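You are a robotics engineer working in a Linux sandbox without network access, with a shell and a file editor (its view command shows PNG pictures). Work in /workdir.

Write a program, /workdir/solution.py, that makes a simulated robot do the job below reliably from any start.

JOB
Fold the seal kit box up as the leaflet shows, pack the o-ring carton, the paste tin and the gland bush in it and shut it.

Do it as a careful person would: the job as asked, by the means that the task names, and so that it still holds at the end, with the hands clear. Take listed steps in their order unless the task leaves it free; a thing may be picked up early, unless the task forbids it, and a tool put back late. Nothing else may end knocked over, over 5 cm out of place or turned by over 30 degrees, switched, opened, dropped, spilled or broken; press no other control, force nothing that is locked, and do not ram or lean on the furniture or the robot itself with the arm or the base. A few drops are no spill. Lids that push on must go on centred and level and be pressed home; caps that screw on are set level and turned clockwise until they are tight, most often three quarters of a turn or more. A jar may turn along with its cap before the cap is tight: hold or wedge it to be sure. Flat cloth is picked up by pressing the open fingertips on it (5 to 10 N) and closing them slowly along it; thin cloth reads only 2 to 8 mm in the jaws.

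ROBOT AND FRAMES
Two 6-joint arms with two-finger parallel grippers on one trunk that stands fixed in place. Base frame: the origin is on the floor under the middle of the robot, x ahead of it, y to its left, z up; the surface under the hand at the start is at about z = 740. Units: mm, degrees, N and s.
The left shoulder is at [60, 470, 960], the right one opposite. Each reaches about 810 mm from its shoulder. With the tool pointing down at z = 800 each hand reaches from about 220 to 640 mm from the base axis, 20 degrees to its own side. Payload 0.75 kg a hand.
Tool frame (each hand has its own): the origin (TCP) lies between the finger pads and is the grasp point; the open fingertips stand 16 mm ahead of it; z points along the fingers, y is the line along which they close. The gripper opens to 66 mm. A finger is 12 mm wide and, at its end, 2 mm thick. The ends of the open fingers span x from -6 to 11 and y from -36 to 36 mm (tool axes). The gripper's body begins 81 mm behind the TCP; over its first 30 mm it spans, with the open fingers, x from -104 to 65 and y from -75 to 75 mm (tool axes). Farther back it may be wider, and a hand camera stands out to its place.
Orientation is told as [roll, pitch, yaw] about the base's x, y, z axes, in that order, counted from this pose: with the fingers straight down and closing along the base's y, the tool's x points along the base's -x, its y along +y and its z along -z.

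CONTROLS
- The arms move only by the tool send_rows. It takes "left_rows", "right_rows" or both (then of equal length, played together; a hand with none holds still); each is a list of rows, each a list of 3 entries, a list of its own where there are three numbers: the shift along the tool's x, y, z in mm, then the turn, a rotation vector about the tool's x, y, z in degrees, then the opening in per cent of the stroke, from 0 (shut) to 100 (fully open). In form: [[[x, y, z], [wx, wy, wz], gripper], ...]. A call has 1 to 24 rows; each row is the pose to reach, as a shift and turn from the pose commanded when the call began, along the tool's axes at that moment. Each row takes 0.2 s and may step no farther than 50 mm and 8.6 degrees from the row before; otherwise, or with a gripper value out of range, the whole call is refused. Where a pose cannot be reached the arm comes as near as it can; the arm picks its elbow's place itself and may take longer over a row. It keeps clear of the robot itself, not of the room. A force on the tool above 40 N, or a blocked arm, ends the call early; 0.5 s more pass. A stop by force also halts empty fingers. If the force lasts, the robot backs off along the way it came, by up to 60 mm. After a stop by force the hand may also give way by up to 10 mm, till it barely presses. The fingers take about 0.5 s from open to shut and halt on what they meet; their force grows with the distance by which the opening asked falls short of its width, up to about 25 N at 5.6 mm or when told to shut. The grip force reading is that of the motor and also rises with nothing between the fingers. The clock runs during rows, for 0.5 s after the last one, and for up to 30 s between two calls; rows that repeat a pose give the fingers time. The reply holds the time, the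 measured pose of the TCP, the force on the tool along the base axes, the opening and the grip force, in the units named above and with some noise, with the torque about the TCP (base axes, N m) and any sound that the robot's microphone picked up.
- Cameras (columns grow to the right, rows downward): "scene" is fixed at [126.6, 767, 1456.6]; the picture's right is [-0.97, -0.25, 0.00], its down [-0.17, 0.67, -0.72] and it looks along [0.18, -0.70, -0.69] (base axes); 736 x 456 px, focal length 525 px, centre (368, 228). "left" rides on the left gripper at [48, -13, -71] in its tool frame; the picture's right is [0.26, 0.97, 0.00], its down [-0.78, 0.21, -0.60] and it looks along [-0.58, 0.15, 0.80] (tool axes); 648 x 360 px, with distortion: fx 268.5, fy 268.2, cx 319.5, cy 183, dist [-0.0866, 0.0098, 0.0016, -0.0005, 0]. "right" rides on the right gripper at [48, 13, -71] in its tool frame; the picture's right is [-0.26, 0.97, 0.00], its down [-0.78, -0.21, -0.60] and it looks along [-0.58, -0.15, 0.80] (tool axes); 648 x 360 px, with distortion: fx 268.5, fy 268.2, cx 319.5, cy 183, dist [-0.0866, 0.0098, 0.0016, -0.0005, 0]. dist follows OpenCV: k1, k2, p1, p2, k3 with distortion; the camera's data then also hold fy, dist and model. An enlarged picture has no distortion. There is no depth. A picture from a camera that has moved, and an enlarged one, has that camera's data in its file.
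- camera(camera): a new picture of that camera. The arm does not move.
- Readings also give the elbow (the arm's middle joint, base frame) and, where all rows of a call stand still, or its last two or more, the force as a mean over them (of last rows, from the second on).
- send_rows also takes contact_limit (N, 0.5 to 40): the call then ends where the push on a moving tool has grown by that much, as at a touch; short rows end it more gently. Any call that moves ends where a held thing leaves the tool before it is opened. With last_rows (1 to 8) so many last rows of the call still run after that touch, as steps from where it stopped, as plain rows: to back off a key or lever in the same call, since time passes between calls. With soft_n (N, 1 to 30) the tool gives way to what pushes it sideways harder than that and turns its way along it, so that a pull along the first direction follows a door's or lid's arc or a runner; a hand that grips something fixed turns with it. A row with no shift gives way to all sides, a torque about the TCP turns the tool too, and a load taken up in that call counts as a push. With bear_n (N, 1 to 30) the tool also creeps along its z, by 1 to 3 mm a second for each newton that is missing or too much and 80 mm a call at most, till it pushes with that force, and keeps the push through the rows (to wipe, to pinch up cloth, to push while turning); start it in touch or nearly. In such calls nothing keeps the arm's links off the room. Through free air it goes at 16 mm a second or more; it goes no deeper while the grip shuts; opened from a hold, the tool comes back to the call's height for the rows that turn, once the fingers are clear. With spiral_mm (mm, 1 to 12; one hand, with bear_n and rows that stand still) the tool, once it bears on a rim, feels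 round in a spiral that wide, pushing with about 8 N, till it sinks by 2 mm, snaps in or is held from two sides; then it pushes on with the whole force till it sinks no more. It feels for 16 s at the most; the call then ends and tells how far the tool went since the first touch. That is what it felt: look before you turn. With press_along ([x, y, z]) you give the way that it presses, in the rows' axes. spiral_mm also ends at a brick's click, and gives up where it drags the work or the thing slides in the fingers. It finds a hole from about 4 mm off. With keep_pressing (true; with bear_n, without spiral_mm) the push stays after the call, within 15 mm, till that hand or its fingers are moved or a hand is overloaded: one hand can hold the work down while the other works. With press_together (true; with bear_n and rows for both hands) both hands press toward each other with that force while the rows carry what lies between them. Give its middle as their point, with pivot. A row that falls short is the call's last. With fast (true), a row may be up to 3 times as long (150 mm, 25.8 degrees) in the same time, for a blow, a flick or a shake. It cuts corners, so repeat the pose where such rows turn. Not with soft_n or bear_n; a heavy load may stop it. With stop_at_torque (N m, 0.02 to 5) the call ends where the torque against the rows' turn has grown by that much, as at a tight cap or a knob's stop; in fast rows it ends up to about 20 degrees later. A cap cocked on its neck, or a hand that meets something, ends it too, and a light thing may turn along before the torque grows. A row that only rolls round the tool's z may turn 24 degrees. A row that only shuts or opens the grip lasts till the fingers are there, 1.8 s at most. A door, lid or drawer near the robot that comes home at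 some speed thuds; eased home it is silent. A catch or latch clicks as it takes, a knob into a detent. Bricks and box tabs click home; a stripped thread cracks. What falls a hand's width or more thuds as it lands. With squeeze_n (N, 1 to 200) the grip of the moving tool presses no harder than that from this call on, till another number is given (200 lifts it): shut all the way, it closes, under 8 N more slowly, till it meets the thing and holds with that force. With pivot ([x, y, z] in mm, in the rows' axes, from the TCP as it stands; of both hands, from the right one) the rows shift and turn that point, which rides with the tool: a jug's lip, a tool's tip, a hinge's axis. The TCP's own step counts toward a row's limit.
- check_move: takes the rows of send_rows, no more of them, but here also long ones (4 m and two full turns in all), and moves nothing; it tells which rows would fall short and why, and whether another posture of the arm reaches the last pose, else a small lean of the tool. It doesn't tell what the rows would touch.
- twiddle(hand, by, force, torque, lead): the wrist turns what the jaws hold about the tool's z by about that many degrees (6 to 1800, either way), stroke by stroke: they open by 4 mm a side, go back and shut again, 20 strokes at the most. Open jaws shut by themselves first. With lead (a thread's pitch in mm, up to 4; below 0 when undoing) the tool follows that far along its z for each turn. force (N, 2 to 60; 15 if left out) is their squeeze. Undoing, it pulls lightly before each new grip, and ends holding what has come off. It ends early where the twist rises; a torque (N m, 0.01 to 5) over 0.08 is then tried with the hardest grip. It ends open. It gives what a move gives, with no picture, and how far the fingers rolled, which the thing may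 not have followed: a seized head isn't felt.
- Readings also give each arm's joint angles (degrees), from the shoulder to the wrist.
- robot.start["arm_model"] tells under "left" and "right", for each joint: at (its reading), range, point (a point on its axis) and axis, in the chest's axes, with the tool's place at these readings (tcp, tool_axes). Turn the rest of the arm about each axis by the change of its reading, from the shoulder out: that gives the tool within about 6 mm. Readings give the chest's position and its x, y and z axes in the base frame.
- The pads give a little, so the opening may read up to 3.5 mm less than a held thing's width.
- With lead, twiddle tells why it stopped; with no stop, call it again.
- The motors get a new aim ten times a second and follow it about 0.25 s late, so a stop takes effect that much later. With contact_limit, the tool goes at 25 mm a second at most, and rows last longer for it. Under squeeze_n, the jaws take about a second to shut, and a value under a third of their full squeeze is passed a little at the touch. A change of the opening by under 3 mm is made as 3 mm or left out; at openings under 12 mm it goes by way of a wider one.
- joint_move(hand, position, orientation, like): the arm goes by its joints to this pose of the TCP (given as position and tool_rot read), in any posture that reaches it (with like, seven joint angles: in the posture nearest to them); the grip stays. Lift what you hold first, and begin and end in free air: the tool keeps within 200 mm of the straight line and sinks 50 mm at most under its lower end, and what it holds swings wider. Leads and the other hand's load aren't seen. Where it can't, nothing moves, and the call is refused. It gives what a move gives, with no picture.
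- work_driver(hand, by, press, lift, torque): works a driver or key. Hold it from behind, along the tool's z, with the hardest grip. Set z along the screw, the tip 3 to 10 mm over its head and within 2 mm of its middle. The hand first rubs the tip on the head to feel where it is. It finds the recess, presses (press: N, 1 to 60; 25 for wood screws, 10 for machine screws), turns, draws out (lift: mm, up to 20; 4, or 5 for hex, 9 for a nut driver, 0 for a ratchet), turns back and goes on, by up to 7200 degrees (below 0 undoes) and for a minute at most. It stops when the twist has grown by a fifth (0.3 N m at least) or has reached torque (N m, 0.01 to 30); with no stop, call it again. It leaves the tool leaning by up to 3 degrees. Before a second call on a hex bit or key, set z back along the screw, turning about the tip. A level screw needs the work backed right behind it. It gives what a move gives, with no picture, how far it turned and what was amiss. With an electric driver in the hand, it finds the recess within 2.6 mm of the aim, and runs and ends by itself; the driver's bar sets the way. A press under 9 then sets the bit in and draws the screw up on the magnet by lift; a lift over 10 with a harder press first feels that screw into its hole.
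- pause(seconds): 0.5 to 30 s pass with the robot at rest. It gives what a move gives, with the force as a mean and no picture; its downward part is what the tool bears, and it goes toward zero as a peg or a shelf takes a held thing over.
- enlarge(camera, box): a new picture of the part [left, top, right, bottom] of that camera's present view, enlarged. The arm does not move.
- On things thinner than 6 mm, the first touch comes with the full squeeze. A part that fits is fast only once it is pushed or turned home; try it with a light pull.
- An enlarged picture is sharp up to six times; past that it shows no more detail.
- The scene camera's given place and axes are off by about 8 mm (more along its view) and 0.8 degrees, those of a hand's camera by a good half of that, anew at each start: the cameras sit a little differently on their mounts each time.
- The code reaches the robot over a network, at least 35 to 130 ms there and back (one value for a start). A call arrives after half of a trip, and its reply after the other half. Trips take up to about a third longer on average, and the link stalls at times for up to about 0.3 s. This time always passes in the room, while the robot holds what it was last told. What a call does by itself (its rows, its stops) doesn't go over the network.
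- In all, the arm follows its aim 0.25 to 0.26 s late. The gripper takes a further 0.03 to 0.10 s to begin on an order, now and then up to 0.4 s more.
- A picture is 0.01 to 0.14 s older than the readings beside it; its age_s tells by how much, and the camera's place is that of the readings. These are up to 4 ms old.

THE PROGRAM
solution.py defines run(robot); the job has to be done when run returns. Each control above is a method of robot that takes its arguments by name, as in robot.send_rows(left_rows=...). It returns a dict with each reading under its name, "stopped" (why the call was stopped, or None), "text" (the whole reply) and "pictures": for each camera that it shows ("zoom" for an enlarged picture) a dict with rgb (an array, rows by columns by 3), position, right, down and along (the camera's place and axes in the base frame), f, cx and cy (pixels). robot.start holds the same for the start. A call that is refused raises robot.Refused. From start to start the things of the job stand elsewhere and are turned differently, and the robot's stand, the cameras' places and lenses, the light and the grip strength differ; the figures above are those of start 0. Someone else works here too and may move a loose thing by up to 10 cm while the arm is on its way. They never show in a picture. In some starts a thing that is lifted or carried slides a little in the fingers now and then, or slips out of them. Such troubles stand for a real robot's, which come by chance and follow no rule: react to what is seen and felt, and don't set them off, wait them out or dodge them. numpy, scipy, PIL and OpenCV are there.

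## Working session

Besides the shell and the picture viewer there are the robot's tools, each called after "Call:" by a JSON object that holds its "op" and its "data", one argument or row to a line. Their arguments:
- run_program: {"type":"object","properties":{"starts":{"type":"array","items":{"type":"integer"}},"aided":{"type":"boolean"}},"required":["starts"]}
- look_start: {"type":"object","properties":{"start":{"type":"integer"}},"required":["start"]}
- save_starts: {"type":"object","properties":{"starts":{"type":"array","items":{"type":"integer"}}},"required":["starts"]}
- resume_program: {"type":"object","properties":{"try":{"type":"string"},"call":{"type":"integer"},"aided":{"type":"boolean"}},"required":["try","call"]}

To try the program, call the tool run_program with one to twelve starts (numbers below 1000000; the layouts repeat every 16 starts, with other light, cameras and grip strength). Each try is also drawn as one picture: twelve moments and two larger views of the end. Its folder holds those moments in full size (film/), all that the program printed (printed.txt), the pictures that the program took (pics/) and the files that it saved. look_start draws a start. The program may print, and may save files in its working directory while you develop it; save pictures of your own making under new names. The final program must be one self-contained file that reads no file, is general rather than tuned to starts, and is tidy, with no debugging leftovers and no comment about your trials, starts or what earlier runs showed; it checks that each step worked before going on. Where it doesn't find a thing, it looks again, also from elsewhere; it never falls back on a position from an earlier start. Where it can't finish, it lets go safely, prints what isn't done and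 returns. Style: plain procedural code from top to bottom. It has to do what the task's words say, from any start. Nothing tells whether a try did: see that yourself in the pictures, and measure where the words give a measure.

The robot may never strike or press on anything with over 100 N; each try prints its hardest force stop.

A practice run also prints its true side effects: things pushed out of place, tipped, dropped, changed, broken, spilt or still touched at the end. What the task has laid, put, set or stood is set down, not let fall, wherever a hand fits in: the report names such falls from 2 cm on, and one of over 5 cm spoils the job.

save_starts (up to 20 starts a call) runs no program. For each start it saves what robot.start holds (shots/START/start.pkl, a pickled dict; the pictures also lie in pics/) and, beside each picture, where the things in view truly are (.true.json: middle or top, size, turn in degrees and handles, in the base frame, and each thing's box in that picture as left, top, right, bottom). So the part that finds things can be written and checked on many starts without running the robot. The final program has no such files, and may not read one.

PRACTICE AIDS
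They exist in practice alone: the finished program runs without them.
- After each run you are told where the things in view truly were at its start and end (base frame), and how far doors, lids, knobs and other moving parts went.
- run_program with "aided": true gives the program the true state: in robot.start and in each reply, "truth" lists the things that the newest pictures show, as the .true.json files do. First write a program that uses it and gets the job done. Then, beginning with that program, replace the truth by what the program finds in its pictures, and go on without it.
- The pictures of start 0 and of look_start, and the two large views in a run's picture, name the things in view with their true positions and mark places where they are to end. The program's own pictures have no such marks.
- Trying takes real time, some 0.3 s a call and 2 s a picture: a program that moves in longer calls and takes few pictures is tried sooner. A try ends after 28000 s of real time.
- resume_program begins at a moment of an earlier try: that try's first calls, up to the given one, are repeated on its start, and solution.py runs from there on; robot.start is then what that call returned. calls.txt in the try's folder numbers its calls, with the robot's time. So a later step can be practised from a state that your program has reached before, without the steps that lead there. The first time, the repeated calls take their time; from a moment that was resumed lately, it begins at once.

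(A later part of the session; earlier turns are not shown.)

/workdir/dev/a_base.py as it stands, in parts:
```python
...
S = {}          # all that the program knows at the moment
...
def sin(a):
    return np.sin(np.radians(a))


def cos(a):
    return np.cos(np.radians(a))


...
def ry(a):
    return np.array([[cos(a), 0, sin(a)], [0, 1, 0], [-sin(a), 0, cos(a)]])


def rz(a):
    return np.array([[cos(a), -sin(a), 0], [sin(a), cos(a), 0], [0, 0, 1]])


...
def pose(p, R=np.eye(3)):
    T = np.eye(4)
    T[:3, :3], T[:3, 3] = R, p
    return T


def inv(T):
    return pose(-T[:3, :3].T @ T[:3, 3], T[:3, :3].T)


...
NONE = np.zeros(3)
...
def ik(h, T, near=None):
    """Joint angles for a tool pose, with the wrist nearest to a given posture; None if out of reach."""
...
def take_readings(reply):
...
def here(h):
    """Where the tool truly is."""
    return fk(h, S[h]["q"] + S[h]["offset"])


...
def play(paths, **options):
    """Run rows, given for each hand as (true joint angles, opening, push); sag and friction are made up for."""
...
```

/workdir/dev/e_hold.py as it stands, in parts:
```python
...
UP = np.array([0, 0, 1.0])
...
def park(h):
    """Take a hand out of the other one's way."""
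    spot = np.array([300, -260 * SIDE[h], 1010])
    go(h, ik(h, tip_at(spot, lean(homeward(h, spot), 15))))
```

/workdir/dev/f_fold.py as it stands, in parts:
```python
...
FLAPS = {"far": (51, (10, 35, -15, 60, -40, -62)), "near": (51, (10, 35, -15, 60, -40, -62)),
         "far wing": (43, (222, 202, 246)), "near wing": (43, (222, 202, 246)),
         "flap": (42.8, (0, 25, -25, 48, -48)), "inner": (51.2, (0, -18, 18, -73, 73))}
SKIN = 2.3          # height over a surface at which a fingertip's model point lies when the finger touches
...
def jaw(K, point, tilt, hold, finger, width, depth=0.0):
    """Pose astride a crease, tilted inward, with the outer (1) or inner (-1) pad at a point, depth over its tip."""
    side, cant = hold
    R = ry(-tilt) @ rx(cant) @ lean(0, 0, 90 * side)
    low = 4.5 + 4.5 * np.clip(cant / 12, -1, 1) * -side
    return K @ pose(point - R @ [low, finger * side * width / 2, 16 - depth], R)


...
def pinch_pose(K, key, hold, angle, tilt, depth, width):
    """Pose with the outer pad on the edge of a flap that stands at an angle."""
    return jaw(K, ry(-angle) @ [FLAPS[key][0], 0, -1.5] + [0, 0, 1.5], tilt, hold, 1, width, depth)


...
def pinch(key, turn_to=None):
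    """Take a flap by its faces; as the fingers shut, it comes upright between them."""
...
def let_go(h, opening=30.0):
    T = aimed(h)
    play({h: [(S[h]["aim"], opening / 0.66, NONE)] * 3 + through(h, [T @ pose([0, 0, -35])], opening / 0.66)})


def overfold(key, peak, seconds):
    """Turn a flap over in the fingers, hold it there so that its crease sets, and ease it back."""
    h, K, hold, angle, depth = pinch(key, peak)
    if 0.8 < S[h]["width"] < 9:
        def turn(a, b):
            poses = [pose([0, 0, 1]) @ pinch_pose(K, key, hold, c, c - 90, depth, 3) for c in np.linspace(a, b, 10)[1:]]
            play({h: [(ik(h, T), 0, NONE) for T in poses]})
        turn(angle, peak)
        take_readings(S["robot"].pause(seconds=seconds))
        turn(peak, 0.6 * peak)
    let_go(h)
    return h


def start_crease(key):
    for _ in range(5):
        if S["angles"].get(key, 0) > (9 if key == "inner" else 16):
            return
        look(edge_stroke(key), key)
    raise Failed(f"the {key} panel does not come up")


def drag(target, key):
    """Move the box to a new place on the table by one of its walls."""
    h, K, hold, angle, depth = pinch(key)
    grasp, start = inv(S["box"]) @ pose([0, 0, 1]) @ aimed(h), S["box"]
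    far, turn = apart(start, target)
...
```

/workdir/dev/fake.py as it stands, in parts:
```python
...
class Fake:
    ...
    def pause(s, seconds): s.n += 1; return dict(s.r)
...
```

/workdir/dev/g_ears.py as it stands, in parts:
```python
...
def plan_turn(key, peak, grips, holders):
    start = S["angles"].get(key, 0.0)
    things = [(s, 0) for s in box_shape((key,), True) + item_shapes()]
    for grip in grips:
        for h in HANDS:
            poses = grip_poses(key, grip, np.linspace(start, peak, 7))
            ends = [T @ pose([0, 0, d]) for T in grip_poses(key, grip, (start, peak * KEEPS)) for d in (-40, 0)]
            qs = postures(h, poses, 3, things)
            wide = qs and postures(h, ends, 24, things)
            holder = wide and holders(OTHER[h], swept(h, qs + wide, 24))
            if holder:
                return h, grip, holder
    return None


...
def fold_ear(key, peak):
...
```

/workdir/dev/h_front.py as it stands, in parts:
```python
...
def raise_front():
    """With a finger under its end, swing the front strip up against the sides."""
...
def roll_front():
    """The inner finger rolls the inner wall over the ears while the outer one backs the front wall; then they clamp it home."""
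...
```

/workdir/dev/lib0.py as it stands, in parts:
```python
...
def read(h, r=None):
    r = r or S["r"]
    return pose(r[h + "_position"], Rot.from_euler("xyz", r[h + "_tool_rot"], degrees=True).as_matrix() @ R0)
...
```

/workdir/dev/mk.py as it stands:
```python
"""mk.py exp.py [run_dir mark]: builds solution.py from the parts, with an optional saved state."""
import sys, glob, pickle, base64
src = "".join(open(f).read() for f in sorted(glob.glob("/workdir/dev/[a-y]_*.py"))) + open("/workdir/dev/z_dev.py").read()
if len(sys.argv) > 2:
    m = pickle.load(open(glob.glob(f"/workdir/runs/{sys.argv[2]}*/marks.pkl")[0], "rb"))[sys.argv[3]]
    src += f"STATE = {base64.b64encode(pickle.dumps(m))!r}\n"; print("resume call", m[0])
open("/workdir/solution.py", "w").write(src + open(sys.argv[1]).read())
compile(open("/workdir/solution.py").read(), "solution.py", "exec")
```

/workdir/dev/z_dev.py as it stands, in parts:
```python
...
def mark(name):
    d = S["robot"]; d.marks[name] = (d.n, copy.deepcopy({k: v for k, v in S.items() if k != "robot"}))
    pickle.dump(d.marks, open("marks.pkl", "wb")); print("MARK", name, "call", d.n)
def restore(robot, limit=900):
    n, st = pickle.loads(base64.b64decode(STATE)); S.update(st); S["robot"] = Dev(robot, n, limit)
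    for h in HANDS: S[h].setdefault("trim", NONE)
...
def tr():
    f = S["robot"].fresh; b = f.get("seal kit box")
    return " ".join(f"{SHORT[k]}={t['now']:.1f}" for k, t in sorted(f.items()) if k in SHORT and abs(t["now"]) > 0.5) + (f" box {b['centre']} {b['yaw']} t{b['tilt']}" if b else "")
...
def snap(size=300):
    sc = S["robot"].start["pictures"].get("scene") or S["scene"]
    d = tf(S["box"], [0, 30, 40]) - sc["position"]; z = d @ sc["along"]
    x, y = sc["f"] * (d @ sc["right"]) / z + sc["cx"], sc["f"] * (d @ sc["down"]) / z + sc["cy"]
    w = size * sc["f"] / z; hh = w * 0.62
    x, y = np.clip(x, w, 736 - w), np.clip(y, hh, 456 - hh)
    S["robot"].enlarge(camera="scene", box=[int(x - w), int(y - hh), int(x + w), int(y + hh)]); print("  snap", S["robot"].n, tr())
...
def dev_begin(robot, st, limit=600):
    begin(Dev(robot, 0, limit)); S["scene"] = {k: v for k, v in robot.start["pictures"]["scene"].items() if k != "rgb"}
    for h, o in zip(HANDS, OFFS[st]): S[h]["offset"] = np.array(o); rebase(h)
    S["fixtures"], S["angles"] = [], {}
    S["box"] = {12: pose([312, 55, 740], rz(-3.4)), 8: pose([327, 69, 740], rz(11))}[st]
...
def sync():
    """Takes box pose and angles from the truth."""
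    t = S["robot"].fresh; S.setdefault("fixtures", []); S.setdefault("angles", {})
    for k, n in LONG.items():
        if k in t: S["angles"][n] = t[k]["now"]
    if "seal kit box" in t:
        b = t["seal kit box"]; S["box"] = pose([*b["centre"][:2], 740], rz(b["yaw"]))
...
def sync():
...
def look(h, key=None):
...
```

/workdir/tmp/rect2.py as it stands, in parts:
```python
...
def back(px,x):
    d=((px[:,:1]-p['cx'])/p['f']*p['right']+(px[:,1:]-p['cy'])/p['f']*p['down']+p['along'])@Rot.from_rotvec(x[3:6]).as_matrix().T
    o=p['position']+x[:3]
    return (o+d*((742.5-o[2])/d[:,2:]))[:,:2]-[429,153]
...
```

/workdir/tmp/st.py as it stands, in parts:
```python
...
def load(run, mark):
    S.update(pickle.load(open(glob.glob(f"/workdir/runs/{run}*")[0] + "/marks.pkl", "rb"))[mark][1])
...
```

View /workdir/runs/041_start12/pics/238_zoom.png

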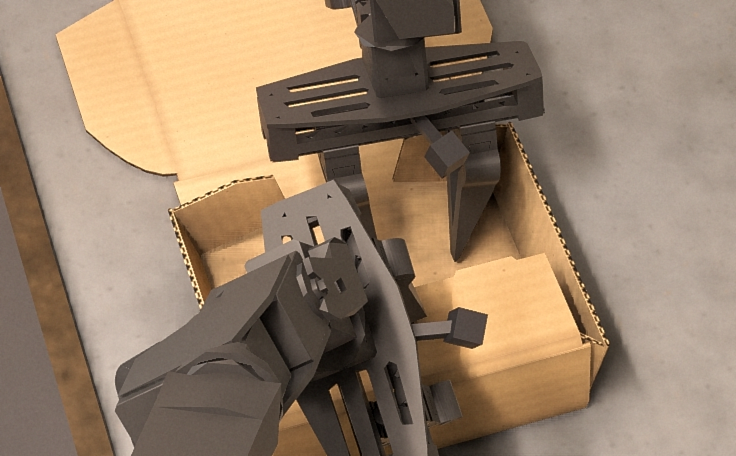

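View /workdir/runs/041_start12/pics/249_zoom.png

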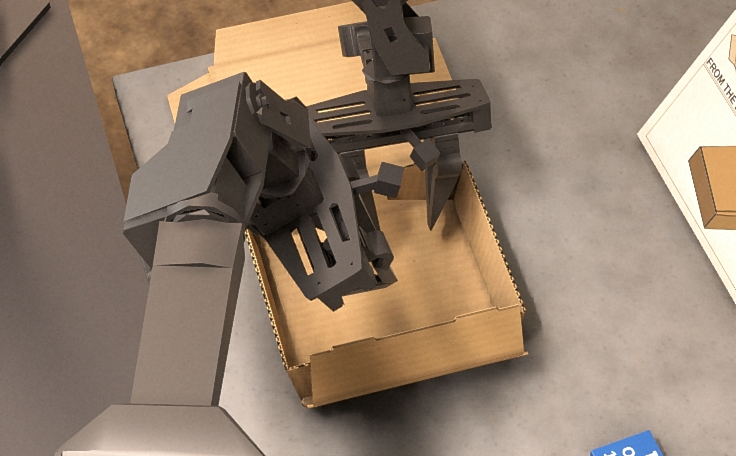

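```bash
cd /workdir; cat dev/x20.py dev/x21.py; python3 - <<'E'
s=open('dev/f_fold.py').read()
old=s[s.index("def overfold"):s.index("def start_crease")]
new='''def overfold(key, peak, seconds):
    """Turn a flap over in the fingers, press it down with the outer one till its crease sets, and ease it back."""
    h, K, hold, angle, depth = pinch(key, 133)
    radius = FLAPS[key][0] - depth - SKIN
    wide = (radius * sin(peak) - 1.5 * cos(peak) - 1.5) / sin(43) - 2

    def turn(a, b):
        poses = [pose([0, 0, 1]) @ pinch_pose(K, key, hold, c, c - 90, depth, 3) for c in np.linspace(a, b, 10)[1:]]
        return [(ik(h, T), 0, NONE) for T in poses]

    def press(share, force):
        width = 3 + share * (wide - 3)
        point = ry(-133 - share * (peak - 133)) @ [radius, 0, -1.5] + [0, 0, 1.5]
        return ik(h, jaw(K, point, 43, hold, 1, width, -SKIN)), (width - 1) / 0.66, -UP * force

    if 0.8 < S[h]["width"] < 9:
        way = [press(s, f) for s, f in zip(np.linspace(0.15, 1, 7), np.linspace(3, 9, 7))]
        play({h: turn(angle, 133) + way + [press(1, 13), press(1, 16), press(1, 16)]})
        print("pressed", S[h]["width"], wide, tr())
        take_readings(S["robot"].pause(seconds=seconds))
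        play({h: way[::-1] + [turn(134, 133)[-1]] * 2 + turn(133, 92)})
    let_go(h)
    return h


'''
s=s.replace(old,new)
open('dev/f_fold.py','w').write(s)
E
```

```text
def run(robot):
    restore(robot, 1500); key = "far"
    S["robot"].camera(camera="scene")
    def go_over(waits):
        h, K, hold, angle, depth = pinch(key, 134)
        turned = [pose([0, 0, 1]) @ pinch_pose(K, key, hold, a, a - 90, depth, 3) for a in np.linspace(angle, 134, 8)[1:]]
        play({h: [(ik(h, T), 0, NONE) for T in turned]})
        for w in waits: S["robot"].pause(seconds=w)
        print("held", waits, tr())
        play({h: [(ik(h, pose([0, 0, 1]) @ pinch_pose(K, key, hold, a, a - 90, depth, 3)), 0, NONE) for a in np.linspace(134, 90, 9)]}, squeeze_n=200)
        let_go(h); look(h, key)
    go_over([30]); go_over([30] * 2); go_over([30] * 6); mark("a")
    for i in range(2): S["robot"].pause(seconds=30); print(tr())
def run(robot):
    restore(robot, 1500)
    drag(pose([375, 210, 740], rz(3)), "near"); mark("placed")
    for k in ("far back ear", "near back ear", "far front ear", "near front ear"):
        look(fold_ear(k, 146), k); mark(k)
    snap()
```

```bash
cd /workdir; cat dev/x19.py; cat dev/x18.py
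```

```text
def run(robot):
    restore(robot, 1500); key = "far"
    S["robot"].camera(camera="scene")
    def go_over(peak, wait, sq):
        h, K, hold, angle, depth = pinch(key, 134)
        turned = [pose([0, 0, 1]) @ pinch_pose(K, key, hold, a, a - 90, depth, 3) for a in np.linspace(angle, 134, 11)[1:]]
        play({h: [(ik(h, T), 0, NONE) for T in turned]}); print("turned", tr())
        radius = FLAPS[key][0] - depth
        def row(a, tilt, force):
            T = jaw(K, ry(-a) @ [radius, 0, -1.5] + [0, 0, 1.5], tilt, hold, 1, 3 + depth * sin(a - 90 - tilt))
            return ik(h, T), 0, np.r_[0, 0, -force]
        def sh(t): print(S["robot"].n, t, tf(inv(K) @ here(h), [4.5, hold[0] * S[h]["width"] / 2, 16]), S[h]["width"], S["robot"].last["left_gripper_force"], S[h]["force"], tr())
        if peak > 134:
            play({h: [row(135, 44, 5), row(136, 44, 10)]}); sh("lean")
            for a, t, f in ((142, 42, 14), (148, 39, 18), (154, 36, 20), (160, 33, 22), (166, 30, 22)):
                if a > peak: break
                play({h: [row(a - 3, t + 1, f - 1), row(a, t, f), row(a, t, f)]}, squeeze_n=sq); sh(a)
        if wait: S["robot"].pause(seconds=wait); sh("held")
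        if peak > 134: play({h: [row(150, 38, 10), row(140, 42, 3)]})
        play({h: [(ik(h, pose([0, 0, 1]) @ pinch_pose(K, key, hold, a, a - 90, depth, 3)), 0, NONE) for a in np.linspace(134, 85, 9)]}, squeeze_n=200); sh("back")
        let_go(h); look(h, key)
    go_over(134, 0, 0); mark("a"); go_over(134, 25, 0); mark("b"); go_over(166, 0, 10); mark("c"); snap()
def run(robot):
    dev_begin(robot, 12, 1500); sync()
    start_crease("far"); mark("started")
    look(overfold("far", 160), "far"); mark("far")
    drag(pose([392, 128, 740], rz(0)), "far"); mark("moved")
    start_crease("near"); mark("started2")
    look(overfold("near", 160), "near"); mark("near"); snap()
```

```bash
cd /workdir; cat > dev/x25.py <<'E'
def run(robot):
    dev_begin(robot, 12, 1500); sync()
    start_crease("far"); mark("started")
    look(overfold("far", 151, 20), "far"); mark("far")
    drag(pose([392, 128, 740], rz(0)), "far"); mark("moved")
    start_crease("near"); mark("started2")
    look(overfold("near", 151, 20), "near"); mark("near"); snap()
    drag(pose([360, 215, 740], rz(5)), "near"); mark("placed")
    for k in ("far back ear", "near back ear", "far front ear", "near front ear"):
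        look(fold_ear(k, 148), k)
    mark("ears"); snap()
    park("right")
    start_crease("inner"); mark("started"); park("left")
    raise_front(); look("right", "inner"); mark("raised"); snap()
    park("right")
    drag(pose([365, 105, 740], rz(0)), "far"); mark("placed2")
    park("left"); park("right")
    roll_front(); look("right", "inner"); mark("rolled"); snap()
E
python3 dev/mk.py dev/x25.py; timeout 200 python3 dev/fake.py 12 2>&1 | tail -4
```

```text
MARK clamp call 145
MARK rolled call 148
  snap 149  box [312.0, 55.0, 741.0] -3.0 t0
calls 149
```

Call:
{"op": "run_program", "data": {
  "starts": [12],
  "aided": true
}}

```text
start 12: the program crashed; ended at 237 s after 76 calls; force stops 0; side effects: none; picture: runs/042_start12/film.png
truly, at the start (base frame, mm): seal kit box middle [312.0, 55.0, 741.0], turned -3.0 degrees; o-ring carton middle [492.0, -113.0, 750.0], turned -86.0 degrees; seal kit box inside top [312.0, 57.0, 743.0], turned -3.0 degrees; paste tin middle [343.0, -240.0, 749.0], turned -52.0 degrees; gland bush middle [261.0, -166.0, 750.0], turned -93.0 degrees; jack ram middle [432.0, -407.0, 820.0], turned -90.0 degrees; seal kit box inner wall middle [302.0, -109.0, 741.0], turned to -0.0 degrees (shut 90.0, open 0.0); seal kit box wall top middle [304.0, -81.0, 741.0], turned to -0.0 degrees (shut 90.0, open 0.0); wiper ring middle [344.0, -409.0, 769.0], turned -90.0 degrees; seal kit box right front ear middle [417.0, -58.0, 741.0], turned to -0.0 degrees (shut 90.0, open 0.0); seal kit box front wall middle [306.0, -52.0, 741.0], turned to -0.0 degrees (shut 90.0, open 0.0); seal kit box left side middle [200.0, 62.0, 741.0], turned to -0.0 degrees (shut 90.0, open 0.0); seal kit box back wall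 middle [318.0, 162.0, 741.0], turned to -0.0 degrees (shut 90.0, open 0.0); oil tank middle [512.0, -417.0, 808.0], turned -90.0 degrees; seal kit box left front ear middle [194.0, -46.0, 741.0], turned to -0.0 degrees (shut 90.0, open 0.0); seal kit box left back ear middle [206.0, 168.0, 741.0], turned to 0.0 degrees (shut 90.0, open 0.0)
truly, at the end (base frame, mm): seal kit box middle [357.0, 214.0, 742.0], turned 5.0 degrees; o-ring carton middle [492.0, -113.0, 750.0], turned -86.0 degrees; seal kit box inside top [357.0, 216.0, 743.0], turned 5.0 degrees; paste tin middle [343.0, -240.0, 749.0], turned -52.0 degrees; gland bush middle [261.0, -166.0, 750.0], turned -93.0 degrees; seal kit box wall top middle [369.0, 79.0, 742.0], turned to 0.3 degrees (shut 90.0, open 0.0); seal kit box front wall middle [367.0, 108.0, 742.0], turned to -0.0 degrees (shut 90.0, open 0.0); seal kit box inner wall middle [372.0, 50.0, 742.0], turned to 0.1 degrees (shut 90.0, open 0.0); seal kit box left front ear middle [272.0, 99.0, 766.0], turned to 0.4 degrees (shut 90.0, open 0.0); seal kit box right front ear middle [462.0, 116.0, 765.0], turned to -0.0 degrees (shut 90.0, open 0.0); seal kit box left side middle [262.0, 206.0, 766.0], turned to 71.1 degrees (shut 90.0, open 0.0); seal kit box right side middle [453.0, 223.0, 765.0], turned to 68.2 degrees (shut 90.0, open 0.0); seal kit box right back ear middle [419.0, 300.0, 776.0], turned to 87.9 degrees (shut 90.0, open 0.0); seal kit box back wall middle [347.0, 321.0, 742.0], turned to 0.2 degrees (shut 90.0, open 0.0); seal kit box right lid wing middle [439.0, 435.0, 742.0], turned to 0.8 degrees (shut 90.0, open 0.0); seal kit box left back ear middle [253.0, 312.0, 766.0], turned to 0.6 degrees (shut 90.0, open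 0.0)
truly, parts that move: seal kit box inner wall turns from 90 (shut) to 0 (open) degrees: -0 at the start, -0 to 0.1 on the way, 0.1 at the end; seal kit box wall top turns from 90 (shut) to 0 (open) degrees: -0 at the start, -0 to 0.3 on the way, 0.3 at the end; seal kit box right front ear turns from 90 (shut) to 0 (open) degrees: -0 at the start, -0 to -0 on the way, -0 at the end; seal kit box front wall turns from 90 (shut) to 0 (open) degrees: -0 at the start, -0 to 0.5 on the way, -0 at the end; seal kit box left side turns from 90 (shut) to 0 (open) degrees: -0 at the start, -0 to 121.7 on the way, 71.1 at the end; seal kit box back wall turns from 90 (shut) to 0 (open) degrees: -0 at the start, -1 to 0.8 on the way, 0.2 at the end; seal kit box left front ear turns from 90 (shut) to 0 (open) degrees: -0 at the start, -0 to 0.6 on the way, 0.4 at the end; seal kit box left back ear turns from 90 (shut) to 0 (open) degrees: 0 at the start, 0 to 0.8 on the way, 0.6 at the end
far left (1, 0) 45 stroke: width 37.3 far=5.5 box [314.0, 55.0, 741.0] -3.0 t0
look 7 box [313.3  55.2] -2.8 {'far': 5.5}
far left (1, 0) 45 stroke: width 47.3 far=51.9 box [314.0, 55.0, 741.0] -2.0 t0
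look 14 box [313.   55.4] -2.1 {'far': 21.6}
MARK started call 14
far pinch: width 2.0 depth 14 far=79.6 box [311.0, 55.0, 742.0] -2.0 t0
pressed 20.0 22.391295283661055 far=118.3 box [285.0, 57.0, 741.0] -2.0 t0
look 24 box [306.7  52.4] -2.3 {'far': 69.3}
MARK far call 24
far pinch: width 2.0 depth 14 nearB=0.8 far=80.2 box [305.0, 53.0, 742.0] -2.0 t0
look 32 box [390.5 127.5] 0.5 {'far': 69.3}
MARK moved call 32
near left (1, 0) 45 stroke: width 47.8 nearB=0.8 nearF=0.6 near=47.7 far=69.2 box [389.0, 128.0, 741.0] 0.0 t0
look 41 box [390.  127.3] 0.5 {'near': 18.9, 'far': 69.1}
MARK started2 call 41
near pinch: width 2.0 depth 12 nearB=0.8 near=78.8 far=68.9 box [390.0, 128.0, 743.0] 1.0 t1
pressed 21.3 23.683592109423486 nearB=0.6 near=121.5 far=68.6 box [413.0, 129.0, 741.0] 0.0 t0
look 52 box [391.4 127.5] 1.1 {'near': 71.2, 'far': 68.5}
MARK near call 52
  snap 53 nearB=0.6 near=71.2 far=68.5 box [391.0, 128.0, 742.0] 1.0 t0
near pinch: width 2.0 depth 14 nearB=0.6 near=80.0 far=68.5 box [389.0, 128.0, 743.0] 2.0 t1
look 61 box [357.  213.7] 5.0 {'near': 71.2, 'far': 68.5}
MARK placed call 61
far back ear left pinched 1.8 near=71.1 farB=0.6 farW=0.8 far=69.0 box [357.0, 214.0, 741.0] 5.0 t0
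held 1.8 near=71.1 farB=147.1 farW=0.8 far=68.1 box [357.0, 214.0, 742.0] 5.0 t0
look 76 box [356.7 214.3] 5.2 {'near': 71.1, 'far': 68.2, 'far back ear': 87.9}
Traceback (most recent call last):
  File "solution.py", line 974, in run
    look(fold_ear(k, 148), k)
         ~~~~~~~~^^^^^^^^
  File "solution.py", line 742, in fold_ear
    h, grip, holder = with_room(lambda: plan_turn(key, peak, grips, lambda o, things: plan_holder(o, FLOOR_SPOTS, things)))
                      ~~~~~~~~~^^^^^^^^^^^^^^^^^^^^^^^^^^^^^^^^^^^^^^^^^^^^^^^^^^^^^^^^^^^^^^^^^^^^^^^^^^^^^^^^^^^^^^^^^^^^
  File "solution.py", line 688, in with_room
    raise Failed("no room")
<run_path>.Failed: no room
```

```bash
cd /workdir; grep -l "lean" runs/03*/printed.txt; for f in $(grep -l "lean" runs/03*/printed.txt); do cut -c1-200 $f | tail -22; done; python3 tmp/lg.py 042 started 15 24 | cut -c1-200
```

```text
runs/034_start12/printed.txt
29 back [ 5.3  1.9 39.6] 1.8 33.2 [-7.5  8.   1.4] far=84.4 box [313.0, 55.0, 743.0] -2.0 t1
look 32 box [310.5  55.3] -1.9 {'far': 68.0}
MARK a call 32
far pinch: width 2.0 depth 14 far=80.3 box [309.0, 56.0, 742.0] -2.0 t0
turned far=132.6 box [306.0, 55.0, 742.0] -1.0 t0
40 held [-26.    0.9  30.5] 2.0 27.8 [ 1.  -1.5  2.3] far=133.8 box [306.0, 56.0, 741.0] -1.0 t0
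41 back [ 4.7  1.8 41.9] 2.0 27.9 [-7.6  8.5  0.9] far=84.3 box [310.0, 58.0, 743.0] -2.0 t1
look 44 box [308.6  57.6] -1.9 {'far': 79.6}
MARK b call 44
far pinch: width 1.8 depth 14 far=80.6 box [307.0, 58.0, 742.0] -2.0 t0
turned far=133.1 box [306.0, 57.0, 742.0] -1.0 t0
51 lean [-26.4   0.2  29.1] 2.0 33.3 [-1.1  1.9 15.4] farB=-0.7 farF=-0.9 far=135.7 box [306.0, 57.0, 741.0] -1.0 t0
52 142 [-27.9   0.4  26.6] 3.5 12.2 [-0.3  1.5 19.7] farB=-6.5 farF=-6.4 far=140.5 box [306.0, 57.0, 741.0] -1.0 t0
53 148 [-27.1   0.1  23.9] 4.9 11.2 [-1.6  3.6 21.6] farB=-13.6 farF=-13.5 far=143.3 box [306.0, 57.0, 741.0] -1.0 t0
54 154 [-27.7  -0.   21.9] 6.9 11.1 [-0.8  4.4 25.9] farB=-22.1 farF=-21.9 far=146.6 box [306.0, 57.0, 741.0] -1.0 t0
55 160 [-28.3   0.1  20.3] 8.7 10.8 [-1.3  6.8 29.3] farB=-30.0 farF=-29.7 far=149.3 box [306.0, 57.0, 741.0] -1.0 t0
56 166 [-28.2   0.1  18.8] 10.7 12.0 [-1.9  5.6 31.1] farB=-39.4 farF=-39.0 far=151.8 box [306.0, 57.0, 741.0] -1.0 t0
stopped: stopped in row 3 (left hand): the held thing left the tool; the commanded pose is now the measured one
58 back [ 6.3  2.4 39.4] 1.8 33.4 [-7.3  7.3  1.6] front=0.7 farB=-17.2 farF=-17.0 far=83.8 box [310.0, 62.0, 744.0] -2.0 t1
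look 61 box [309.4  61.4] -1.6 {'far front ear': -17.0, 'far': 83.5, 'far back ear': -17.2}
MARK c call 61
  snap 62 farB=-17.2 farF=-17.0 far=83.5 box [309.0, 61.0, 742.0] -2.0 t0
15 l 11 tip [124.6  10.5  36.2] aim [123.6  10.   35.8] z [-15.6   0.  -98.8] y [ 98.8  -0.  -15.6] F [-11.5   9.    1.6] q [ 45.  61.  42.   6.  85. -48.] 
16 l 2 tip [123.   10.9  25. ] aim [122.1  10.   25.9] z [-15.6   0.  -98.8] y [ 98.8   0.  -15.6] F [ 2.4 -1.2  1.1] q [ 45.  62.  43.   6.  84. -48.] 
17 l 4 tip [118.3   9.7   6.3] aim [119.   10.    6.2] z [-15.6  -0.  -98.8] y [ 98.8  -0.  -15.6] F [ 0.9 -0.8  2.8] q [ 45.  62.  45.   6.  81. -48.] 
18 l 14 tip [92.2 11.  36.3] aim [92.1 10.  38.6] z [-15.6   0.  -98.8] y [ 98.8  -0.  -15.6] F [ 9.3 -8.2 -1.8] q [ 47.  54.  55.   6.  78. -46.] 
19 l 19 tip [52.9 15.8 12.3] aim [47.8 10.  13. ] z [ 68.2  -0.  -73.1] y [73.1 -0.  68.2] F [ 1.4  4.1 21.8] q [ 68.  42.  99. -68.  44.  31.] 
21 l 18 tip [84.1 10.9 37. ] aim [85.2 10.  38.5] z [  3.5  -0.  -99.9] y [99.9 -0.   3.5] F [-8.3  7.7  1.8] q [ 51.  46.  70.  -2.  64. -40.] 
22 l 6 tip [83.6 10.3 69.6] aim [84.  10.  73.5] z [  3.5   0.  -99.9] y [99.9 -0.   3.5] F [-0.1  0.5 -3.3] q [ 51.  44.  68.  -2.  69. -40.] 
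23 l 4 tip [ 81.9  11.3 178.4] aim [ 84.   10.  183.5] z [  3.5  -0.  -99.9] y [99.9 -0.   3.5] F [ 0.9  1.1 -3.5] q [ 51.  37.  59.  -2.  85. -41.] 
```

```bash
cd /workdir; python3 - <<'E'
s=open('dev/f_fold.py').read()
old=s[s.index("def overfold"):s.index("def start_crease")]
new='''def overfold(key, peak, seconds):
    """Turn a flap over in the fingers, press it on down till its crease sets, and ease it back."""
    h, K, hold, angle, depth = pinch(key, 133)
    thin = S[h]["width"]

    def turn(a, b):
        poses = [pose([0, 0, 1]) @ pinch_pose(K, key, hold, c, c - 90, depth, 3) for c in np.linspace(a, b, 10)[1:]]
        return [(ik(h, T), 0, NONE) for T in poses]

    def press(a, force, opening=0.0):
        tilt = np.interp(a, [133, 147, 165], [43, 39, 33])
        point = ry(-a) @ [FLAPS[key][0] - depth, 0, -1.5] + [0, 0, 1.5]
        return ik(h, jaw(K, point, tilt, hold, 1, 3 + depth * sin(a - 90 - tilt))), opening / 0.66, -UP * force

    if 0.8 < thin < 9:
        play({h: turn(angle, 133) + [press(135, 5), press(136, 10)]})
        for force in np.arange(13, 29, 2.5):
            play({h: [press(min(peak, 133 + (force - 10) * 2), force)] * 3}, squeeze_n=10)
            along = (inv(K) @ here(h))[:3, 2]
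            reached = 90 + np.degrees(np.arctan2(along[0], -along[2]) + np.arctan2(S[h]["width"] - thin + 0.5, depth))
            print("pressed", force, S[h]["width"], round(reached, 1), S[h]["force"], tr())
            if reached > peak - 1:
                break
        take_readings(S["robot"].pause(seconds=seconds))
        print("held", S[h]["width"], tr())
        play({h: [press(peak - 3, 8, S[h]["width"] + 3), press(138, 3), press(134, 0)] + [turn(134, 133)[-1]] * 2 + turn(133, 93)}, squeeze_n=200)
    let_go(h)
    return h


'''
s=s.replace(old,new)
open('dev/f_fold.py','w').write(s)
s=open('dev/g_ears.py').read()
s=s.replace('''    start = S["angles"].get(key, 0.0)
    things = [(s, 0)''','''    start = max(-5.0, S["angles"].get(key, 0.0))
    things = [(s, 0)''').replace('''    start = S["angles"].get(key, 0.0)
    T = grip''','''    start = max(-5.0, S["angles"].get(key, 0.0))
    T = grip''')
open('dev/g_ears.py','w').write(s)
E
cat > dev/x25.py <<'E'
def run(robot):
    restore(robot, 1500)
    look(overfold("far", 148, 20), "far"); mark("far")
    drag(pose([392, 128, 740], rz(0)), "far"); mark("moved")
    start_crease("near"); mark("started2")
    look(overfold("near", 148, 20), "near"); mark("near"); snap()
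    drag(pose([360, 215, 740], rz(5)), "near"); mark("placed")
    for k in ("far back ear", "near back ear", "far front ear", "near front ear"):
        look(fold_ear(k, 148), k)
    mark("ears"); snap()
    park("right")
    start_crease("inner"); mark("started3"); park("left")
    raise_front(); look("right", "inner"); mark("raised"); snap()
    park("right")
    drag(pose([365, 105, 740], rz(0)), "far"); mark("placed2")
    park("left"); park("right")
    roll_front(); look("right", "inner"); mark("rolled"); snap()
E
python3 - <<'E'
import pickle
print({k:v[0] for k,v in pickle.load(open('/workdir/runs/042_start12/marks.pkl','rb')).items()})
E
python3 dev/mk.py dev/x25.py 042 started; timeout 200 python3 dev/fake.py 12 2>&1 | tail -4
```

```text
{'started': 14, 'far': 24, 'moved': 32, 'started2': 41, 'near': 52, 'placed': 61}
resume call 14
MARK clamp call 167
MARK rolled call 170
  snap 171  box [312.0, 55.0, 741.0] -3.0 t0
calls 157
```

Call:
{"op": "resume_program", "data": {
  "try": "042_start12",
  "call": 14,
  "aided": true
}}

```text
start 12: the program crashed; ended at 289 s after 108 calls; force stops 1, the hardest at 40 N; side effects: none; picture: runs/043_start12/film.png
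truly, at the start (base frame, mm): seal kit box middle [312.0, 55.0, 741.0], turned -3.0 degrees; o-ring carton middle [492.0, -113.0, 750.0], turned -86.0 degrees; seal kit box inside top [312.0, 57.0, 743.0], turned -3.0 degrees; paste tin middle [343.0, -240.0, 749.0], turned -52.0 degrees; gland bush middle [261.0, -166.0, 750.0], turned -93.0 degrees; jack ram middle [432.0, -407.0, 820.0], turned -90.0 degrees; seal kit box inner wall middle [302.0, -109.0, 741.0], turned to -0.0 degrees (shut 90.0, open 0.0); seal kit box wall top middle [304.0, -81.0, 741.0], turned to -0.0 degrees (shut 90.0, open 0.0); wiper ring middle [344.0, -409.0, 769.0], turned -90.0 degrees; seal kit box right front ear middle [417.0, -58.0, 741.0], turned to -0.0 degrees (shut 90.0, open 0.0); seal kit box front wall middle [306.0, -52.0, 741.0], turned to -0.0 degrees (shut 90.0, open 0.0); seal kit box left side middle [200.0, 62.0, 741.0], turned to -0.0 degrees (shut 90.0, open 0.0); seal kit box back wall middle [318.0, 162.0, 741.0], turned to -0.0 degrees (shut 90.0, open 0.0); oil tank middle [512.0, -417.0, 808.0], turned -90.0 degrees; seal kit box left front ear middle [194.0, -46.0, 741.0], turned to -0.0 degrees (shut 90.0, open 0.0); seal kit box left back ear middle [206.0, 168.0, 741.0], turned to 0.0 degrees (shut 90.0, open 0.0)
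truly, at the end (base frame, mm): seal kit box middle [359.0, 217.0, 742.0], turned 5.0 degrees; o-ring carton middle [492.0, -113.0, 750.0], turned -86.0 degrees; seal kit box inside top [359.0, 219.0, 743.0], turned 5.0 degrees; paste tin middle [343.0, -240.0, 749.0], turned -52.0 degrees; gland bush middle [261.0, -166.0, 750.0], turned -93.0 degrees; seal kit box inner wall middle [374.0, 53.0, 742.0], turned to -0.0 degrees (shut 90.0, open 0.0); seal kit box wall top middle [371.0, 81.0, 741.0], turned to 0.0 degrees (shut 90.0, open 0.0); seal kit box front wall middle [369.0, 110.0, 742.0], turned to 0.0 degrees (shut 90.0, open 0.0); seal kit box left front ear middle [264.0, 108.0, 768.0], turned to -41.6 degrees (shut 90.0, open 0.0); seal kit box right front ear middle [476.0, 128.0, 766.0], turned to -43.4 degrees (shut 90.0, open 0.0); seal kit box right side middle [446.0, 225.0, 767.0], turned to 86.6 degrees (shut 90.0, open 0.0); seal kit box left side middle [274.0, 209.0, 767.0], turned to 92.9 degrees (shut 90.0, open 0.0); seal kit box right back ear middle [457.0, 326.0, 766.0], turned to -43.2 degrees (shut 90.0, open 0.0); seal kit box back wall middle [349.0, 324.0, 742.0], turned to -0.0 degrees (shut 90.0, open 0.0); seal kit box left back ear middle [246.0, 306.0, 768.0], turned to -42.3 degrees (shut 90.0, open 0.0); seal kit box leaflet middle [729.0, 7.0, 873.0], turned -87.0 degrees
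truly, parts that move: seal kit box inner wall turns from 90 (shut) to 0 (open) degrees: -0 at the start, -0 to -0 on the way, -0 at the end; seal kit box wall top turns from 90 (shut) to 0 (open) degrees: -0 at the start, -0 to 0.4 on the way, 0 at the end; seal kit box right front ear turns from 90 (shut) to 0 (open) degrees: -0 at the start, -76 to -0 on the way, -43.4 at the end; seal kit box front wall turns from 90 (shut) to 0 (open) degrees: -0 at the start, -0 to 0.4 on the way, 0 at the end; seal kit box left side turns from 90 (shut) to 0 (open) degrees: -0 at the start, -0 to 161.1 on the way, 92.9 at the end; seal kit box back wall turns from 90 (shut) to 0 (open) degrees: -0 at the start, -0.5 to 0.1 on the way, -0 at the end; seal kit box left front ear turns from 90 (shut) to 0 (open) degrees: -0 at the start, -74 to 0.4 on the way, -41.6 at the end; seal kit box left back ear turns from 90 (shut) to 0 (open) degrees: 0 at the start, -74.4 to 0.4 on the way, -42.3 at the end
rF=-35.3 near=150.6 farB=-43.2 farF=-42.9 far=91.7 box [392.0, 129.0, 741.0] 1.0 t0
held 10.1 nearB=-74.4 nearF=-74.0 near=161.1 farB=-43.2 farF=-42.9 far=91.7 box [391.0, 130.0, 741.0] 1.0 t0
stopped: stopped in row 2 (left hand): the force on the tool passed its limit at 40 N (the readings are from after the stop); the commanded pose is now the measured one
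look 73 box [428.3 132.9] 4.3 {'near': 96.5, 'near front ear': -41.6, 'far front ear': -42.9, 'near back ear': -41.9, 'far': 91.7, 'far back ear': -43.2}
MARK near call 73
  snap 74 nearB=-41.9 nearF=-41.6 near=96.5 farB=-43.2 farF=-42.9 far=91.7 box [428.0, 133.0, 742.0] 4.0 t0
near pinch: width 1.8 depth 14 nearB=-41.9 nearF=-41.6 near=95.9 farB=-43.2 far=91.7 box [428.0, 133.0, 741.0] 4.0 t0
look 84 box [357.8 213.9] 5.4 {'near': 95.1, 'near front ear': -41.6, 'far front ear': -42.8, 'near back ear': -41.9, 'far': 91.7, 'far back ear': -43.2}
MARK placed call 84
far back ear left pinched 0.0 nearF=-41.6 near=95.1 farB=-43.2 farF=-42.8 far=91.7 box [358.0, 214.0, 742.0] 5.0 t0
look 97 box [358.5 215.2] 5.4 {'near': 95.1, 'near front ear': -41.6, 'far front ear': -42.8, 'near back ear': -41.9, 'far': 91.7, 'far back ear': -43.2}
near back ear left pinched 0.0 nearB=-42.1 nearF=-41.6 near=93.8 farF=-42.8 far=91.7 box [358.0, 215.0, 742.0] 5.0 t0
look 109 box [358.7 216.7] 5.4 {'near': 92.9, 'near front ear': -41.6, 'far front ear': -42.8, 'near back ear': -42.4, 'far': 91.7, 'far back ear': -43.2}
far front ear left pinched 0.0 nearB=-42.4 nearF=-41.6 near=92.9 farB=-43.2 farF=-43.4 far=88.1 box [359.0, 216.0, 742.0] 5.0 t0
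look 122 box [358.8 216.9] 5.4 {'near': 92.9, 'near front ear': -41.6, 'far front ear': -43.4, 'near back ear': -42.3, 'far': 86.6, 'far back ear': -43.2}
Traceback (most recent call last):
  File "solution.py", line 979, in run
    look(fold_ear(k, 148), k)
         ~~~~~~~~^^^^^^^^
  File "solution.py", line 747, in fold_ear
    h, grip, holder = with_room(lambda: plan_turn(key, peak, grips, lambda o, things: plan_holder(o, FLOOR_SPOTS, things)))
                      ~~~~~~~~~^^^^^^^^^^^^^^^^^^^^^^^^^^^^^^^^^^^^^^^^^^^^^^^^^^^^^^^^^^^^^^^^^^^^^^^^^^^^^^^^^^^^^^^^^^^^
  File "solution.py", line 693, in with_room
    raise Failed("no room")
<run_path>.Failed: no room
```

```bash
cd /workdir; head -26 runs/043_start12/printed.txt | cut -c1-170
```

```text
far pinch: width 2.0 depth 14 far=79.6 box [311.0, 55.0, 742.0] -2.0 t0
pressed 13.0 3.4 139.0 [ 0.4 -1.9 17. ] farB=-4.5 farF=-4.5 far=138.9 box [308.0, 54.0, 741.0] -1.0 t0
pressed 15.5 4.3 141.4 [ 1.4  0.1 18.7] farB=-10.2 farF=-10.1 far=141.8 box [308.0, 54.0, 741.0] -1.0 t0
pressed 18.0 5.3 144.1 [ 0.7  1.5 22.3] farB=-16.9 farF=-16.8 far=144.6 box [308.0, 54.0, 741.0] -1.0 t0
pressed 20.5 6.1 146.8 [-1.3  3.8 25.3] farB=-23.3 farF=-23.1 far=146.9 box [308.0, 54.0, 741.0] -1.0 t0
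pressed 23.0 6.9 149.3 [-0.7  2.9 26. ] farB=-28.9 farF=-28.6 far=148.9 box [308.0, 54.0, 741.0] -1.0 t0
held 10.4 farB=-76.3 farF=-76.0 far=161.7 box [308.0, 54.0, 741.0] -1.0 t0
look 29 box [311.3  54.6] -1.7 {'far front ear': -43.1, 'far': 92.4, 'far back ear': -43.3}
MARK far call 29
far pinch: width 1.8 depth 14 farB=-43.3 farF=-43.0 far=92.6 box [310.0, 55.0, 741.0] -2.0 t0
look 38 box [389.4 128.4] 0.3 {'far front ear': -43.0, 'far': 91.7, 'far back ear': -43.3}
MARK moved call 38
near left (1, 0) 45 stroke: width 38.0 near=9.5 farB=-43.3 far=91.7 box [389.0, 127.0, 741.0] 0.0 t0
look 48 box [391.9 126.4] 0.5 {'near': 9.5, 'far front ear': -43.0, 'far': 91.7, 'far back ear': -43.3}
near left (1, 0) 45 stroke: width 47.1 near=58.0 farB=-43.3 far=91.7 box [390.0, 127.0, 741.0] 0.0 t0
look 56 box [390.8 126.5] 0.5 {'near': 25.2, 'far front ear': -43.0, 'far': 91.7, 'far back ear': -43.3}
MARK started2 call 56
near pinch: width 2.0 depth 14 near=78.9 farB=-43.2 far=91.7 box [391.0, 127.0, 742.0] 1.0 t1
pressed 13.0 3.4 139.2 [ 4.5 -2.7 18.7] nearB=-4.6 nearF=-4.5 near=139.2 farB=-43.2 farF=-42.9 far=91.7 box [392.0, 129.0, 741.0] 1.0 t0
pressed 15.5 4.5 142.1 [ 4.1 -2.1 20.5] nearB=-14.1 nearF=-14.0 near=143.5 farB=-43.2 farF=-42.9 far=91.7 box [392.0, 129.0, 741.0] 1.0 t0
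pressed 18.0 5.5 145.1 [ 4.4 -4.4 23.8] nearB=-20.3 nearF=-20.1 near=146.1 farB=-43.2 farF=-42.9 far=91.7 box [392.0, 129.0, 741.0] 1.0 t0
pressed 20.5 5.9 146.1 [ 1.2 -0.3 25.6] nearB=-25.7 nearF=-25.5 near=147.8 farB=-43.2 farF=-42.9 far=91.7 box [392.0, 129.0, 741.0] 1.0 t0
pressed 23.0 6.2 147.0 [ 3.7 -2.2 26.5] nearB=-29.5 nearF=-29.2 near=149.2 farB=-43.2 farF=-42.9 far=91.7 box [392.0, 129.0, 741.0] 1.0 t0
pressed 25.5 6.8 149.1 [ 0.3  0.9 28.1] nearB=-35.7 nearF=-35.3 near=150.6 farB=-43.2 farF=-42.9 far=91.7 box [392.0, 129.0, 741.0] 1.0 t0
held 10.1 nearB=-74.4 nearF=-74.0 near=161.1 farB=-43.2 farF=-42.9 far=91.7 box [391.0, 130.0, 741.0] 1.0 t0
stopped: stopped in row 2 (left hand): the force on the tool passed its limit at 40 N (the readings are from after the stop); the commanded pose is now the measured one
```

```bash
cd /workdir; python3 - <<'E'
s=open('dev/f_fold.py').read()
old=s[s.index("    if 0.8 < thin < 9:"):s.index("def start_crease")]
new='''    if 0.8 < thin < 9:
        play({h: turn(angle, 133) + [press(135, 5), press(136, 10)]})
        for force in np.arange(15.5, 29, 2.5):
            play({h: [press(min(peak, 133 + (force - 10) * 2), force)] * 2}, squeeze_n=10)
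            along = (inv(K) @ here(h))[:3, 2]
            reached = 90 + np.degrees(np.arctan2(along[0], -along[2]) + np.arctan2(S[h]["width"] - thin + 0.5, depth))
            print("pressed", force, S[h]["width"], round(reached, 1), S[h]["force"], tr())
            if reached > peak - 1.5:
                break
        for row in (press(142, 9), press(137, 3), turn(134, 133)[-1]):
            play({h: [row] * 2})
            print("back", S[h]["width"], tr())
        take_readings(S["robot"].pause(seconds=seconds))
        print("held", S[h]["width"], tr())
        play({h: turn(133, 93)}, squeeze_n=200)
    let_go(h)
    return h


'''
s=s.replace(old,new).replace("def press(a, force, opening=0.0):","def press(a, force):").replace("opening / 0.66, -UP * force","0, -UP * force")
open('dev/f_fold.py','w').write(s)
E
cat > dev/x26.py <<'E'
def run(robot):
    restore(robot, 1500)
    look(overfold("far", 149, 25), "far"); mark("far")
    drag(pose([392, 128, 740], rz(0)), "far"); mark("moved")
    start_crease("near"); mark("started2")
    look(overfold("near", 152, 25), "near"); mark("near"); snap()
E
python3 dev/mk.py dev/x26.py 042 started; timeout 200 python3 dev/fake.py 12 2>&1 | tail -2
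```

```text
resume call 14
  snap 65  box [312.0, 55.0, 741.0] -3.0 t0
calls 51
```

Call:
{"op": "resume_program", "data": {
  "try": "042_start12",
  "call": 14,
  "aided": true
}}

```text
start 12: the program ran to its end; ended at 188 s after 56 calls; force stops 0; side effects: none; picture: runs/044_start12/film.png
truly, at the start (base frame, mm): seal kit box middle [312.0, 55.0, 741.0], turned -3.0 degrees; o-ring carton middle [492.0, -113.0, 750.0], turned -86.0 degrees; seal kit box inside top [312.0, 57.0, 743.0], turned -3.0 degrees; paste tin middle [343.0, -240.0, 749.0], turned -52.0 degrees; gland bush middle [261.0, -166.0, 750.0], turned -93.0 degrees; jack ram middle [432.0, -407.0, 820.0], turned -90.0 degrees; seal kit box inner wall middle [302.0, -109.0, 741.0], turned to -0.0 degrees (shut 90.0, open 0.0); seal kit box wall top middle [304.0, -81.0, 741.0], turned to -0.0 degrees (shut 90.0, open 0.0); wiper ring middle [344.0, -409.0, 769.0], turned -90.0 degrees; seal kit box right front ear middle [417.0, -58.0, 741.0], turned to -0.0 degrees (shut 90.0, open 0.0); seal kit box front wall middle [306.0, -52.0, 741.0], turned to -0.0 degrees (shut 90.0, open 0.0); seal kit box left side middle [200.0, 62.0, 741.0], turned to -0.0 degrees (shut 90.0, open 0.0); seal kit box back wall middle [318.0, 162.0, 741.0], turned to -0.0 degrees (shut 90.0, open 0.0); oil tank middle [512.0, -417.0, 808.0], turned -90.0 degrees; seal kit box left front ear middle [194.0, -46.0, 741.0], turned to -0.0 degrees (shut 90.0, open 0.0); seal kit box left back ear middle [206.0, 168.0, 741.0], turned to 0.0 degrees (shut 90.0, open 0.0)
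truly, at the end (base frame, mm): seal kit box middle [390.0, 130.0, 742.0], turned 0.0 degrees; o-ring carton middle [492.0, -113.0, 750.0], turned -86.0 degrees; seal kit box inside top [390.0, 132.0, 743.0], turned 0.0 degrees; paste tin middle [343.0, -240.0, 749.0], turned -52.0 degrees; gland bush middle [261.0, -166.0, 750.0], turned -93.0 degrees; seal kit box left side middle [302.0, 130.0, 767.0], turned to 85.5 degrees (shut 90.0, open 0.0); seal kit box left back ear middle [295.0, 236.0, 766.0], turned to -13.4 degrees (shut 90.0, open 0.0); seal kit box left front ear middle [295.0, 23.0, 766.0], turned to -13.3 degrees (shut 90.0, open 0.0); seal kit box back wall middle [390.0, 237.0, 742.0], turned to -0.0 degrees (shut 90.0, open 0.0); seal kit box right side middle [480.0, 130.0, 767.0], turned to 83.4 degrees (shut 90.0, open 0.0); seal kit box front wall middle [391.0, 23.0, 742.0], turned to 0.9 degrees (shut 90.0, open 0.0); seal kit box wall top middle [391.0, -6.0, 742.0], turned to 0.0 degrees (shut 90.0, open 0.0); seal kit box right back ear middle [484.0, 237.0, 766.0], turned to -8.8 degrees (shut 90.0, open 0.0); seal kit box right front ear middle [484.0, 23.0, 766.0], turned to -8.7 degrees (shut 90.0, open 0.0); seal kit box inner wall middle [391.0, -34.0, 743.0], turned to -0.0 degrees (shut 90.0, open 0.0); seal kit box left lid wing middle [288.0, 343.0, 742.0], turned to 0.1 degrees (shut 90.0, open 0.0)
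truly, parts that move: seal kit box inner wall turns from 90 (shut) to 0 (open) degrees: -0 at the start, -0 to -0 on the way, -0 at the end; seal kit box wall top turns from 90 (shut) to 0 (open) degrees: -0 at the start, -0 to -0 on the way, 0 at the end; seal kit box right front ear turns from 90 (shut) to 0 (open) degrees: -0 at the start, -24.7 to -0 on the way, -8.7 at the end; seal kit box front wall turns from 90 (shut) to 0 (open) degrees: -0 at the start, -0 to 0.9 on the way, 0.9 at the end; seal kit box left side turns from 90 (shut) to 0 (open) degrees: -0 at the start, -0 to 150.2 on the way, 85.5 at the end; seal kit box back wall turns from 90 (shut) to 0 (open) degrees: -0 at the start, -1.2 to 0.9 on the way, -0 at the end; seal kit box left front ear turns from 90 (shut) to 0 (open) degrees: -0 at the start, -32.5 to 0.6 on the way, -13.3 at the end; seal kit box left back ear turns from 90 (shut) to 0 (open) degrees: 0 at the start, -32.9 to 0.1 on the way, -13.4 at the end
3.1] farB=-14.9 farF=-14.8 far=144.0 box [308.0, 55.0, 741.0] -1.0 t0
pressed 20.5 6.2 146.7 [ 1.1 -1.  24.2] farB=-21.5 farF=-21.3 far=146.2 box [308.0, 55.0, 741.0] -1.0 t0
pressed 23.0 6.6 148.1 [ 1.9  2.1 25.6] farB=-24.9 farF=-24.7 far=147.5 box [308.0, 55.0, 741.0] -1.0 t0
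back 4.2 farB=-14.1 farF=-13.8 far=140.3 box [308.0, 55.0, 741.0] -1.0 t0
back 2.3 farB=-8.8 farF=-8.7 far=130.6 box [305.0, 53.0, 742.0] -1.0 t0
back 2.5 farB=-8.8 farF=-8.7 far=130.0 box [307.0, 52.0, 743.0] -2.0 t1
held 2.5 farB=-8.8 farF=-8.7 far=129.4 box [307.0, 50.0, 745.0] -2.0 t2
look 31 box [310.3  56.6] -1.8 {'far front ear': -8.7, 'far': 84.0, 'far back ear': -8.8}
MARK far call 31
far pinch: width 1.8 depth 14 front=0.6 farB=-8.8 farF=-8.7 far=83.7 box [310.0, 57.0, 741.0] -2.0 t0
look 40 box [392.  129.4] 0.3 {'far front ear': -8.7, 'far': 83.6, 'far back ear': -8.8}
MARK moved call 40
near left (1, 0) 45 stroke: width 47.8 nearF=0.6 near=47.9 farB=-8.8 far=83.6 box [391.0, 129.0, 741.0] 0.0 t0
look 51 box [391.3 128.9] 0.2 {'near': 19.0, 'far front ear': -8.7, 'far': 83.6, 'far back ear': -8.8}
MARK started2 call 51
near pinch: width 2.0 depth 12 nearF=0.6 near=78.9 farB=-8.8 far=83.4 box [390.0, 127.0, 742.0] 0.0 t1
pressed 15.5 4.0 142.0 [ 3.  -1.7 22.7] nearB=-5.7 nearF=-5.6 near=140.4 farB=-8.8 farF=-8.7 far=83.4 box [391.0, 130.0, 741.0] 0.0 t0
pressed 18.0 5.1 145.1 [ 2.9 -2.3 23.6] nearB=-17.1 nearF=-17.0 near=145.0 farB=-8.8 farF=-8.7 far=83.4 box [391.0, 130.0, 741.0] 0.0 t0
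pressed 20.5 6.1 148.3 [ 2.8 -2.8 25.1] nearB=-26.0 nearF=-25.8 near=148.2 farB=-8.8 farF=-8.7 far=83.4 box [391.0, 130.0, 741.0] 0.0 t0
pressed 23.0 6.8 150.8 [-4.2  4.4 30.2] nearB=-32.9 nearF=-32.5 near=150.2 farB=-8.8 farF=-8.7 far=83.4 box [391.0, 130.0, 741.0] 0.0 t0
back 3.1 nearB=-13.5 nearF=-13.3 near=135.6 farB=-8.8 farF=-8.7 far=83.4 box [396.0, 128.0, 741.0] 0.0 t0
back 2.3 nearB=-13.5 nearF=-13.3 near=129.4 farB=-8.8 farF=-8.7 far=83.4 box [398.0, 128.0, 742.0] 0.0 t0
back 2.5 back=0.8 nearB=-13.5 nearF=-13.3 near=128.8 farB=-8.8 farF=-8.7 far=83.4 box [395.0, 128.0, 745.0] 0.0 t2
held 2.5 back=0.9 nearB=-13.4 nearF=-13.3 near=128.5 farB=-8.8 farF=-8.7 far=83.4 box [397.0, 128.0, 745.0] 1.0 t2
look 69 box [390.4 130.2] 0.2 {'near': 85.5, 'near front ear': -13.3, 'far front ear': -8.7, 'near back ear': -13.4, 'far': 83.4, 'far back ear': -8.8}
MARK near call 69
  snap 70 front=0.9 nearB=-13.4 nearF=-13.3 near=85.5 farB=-8.8 farF=-8.7 far=83.4 box [390.0, 130.0, 742.0] 0.0 t0
```

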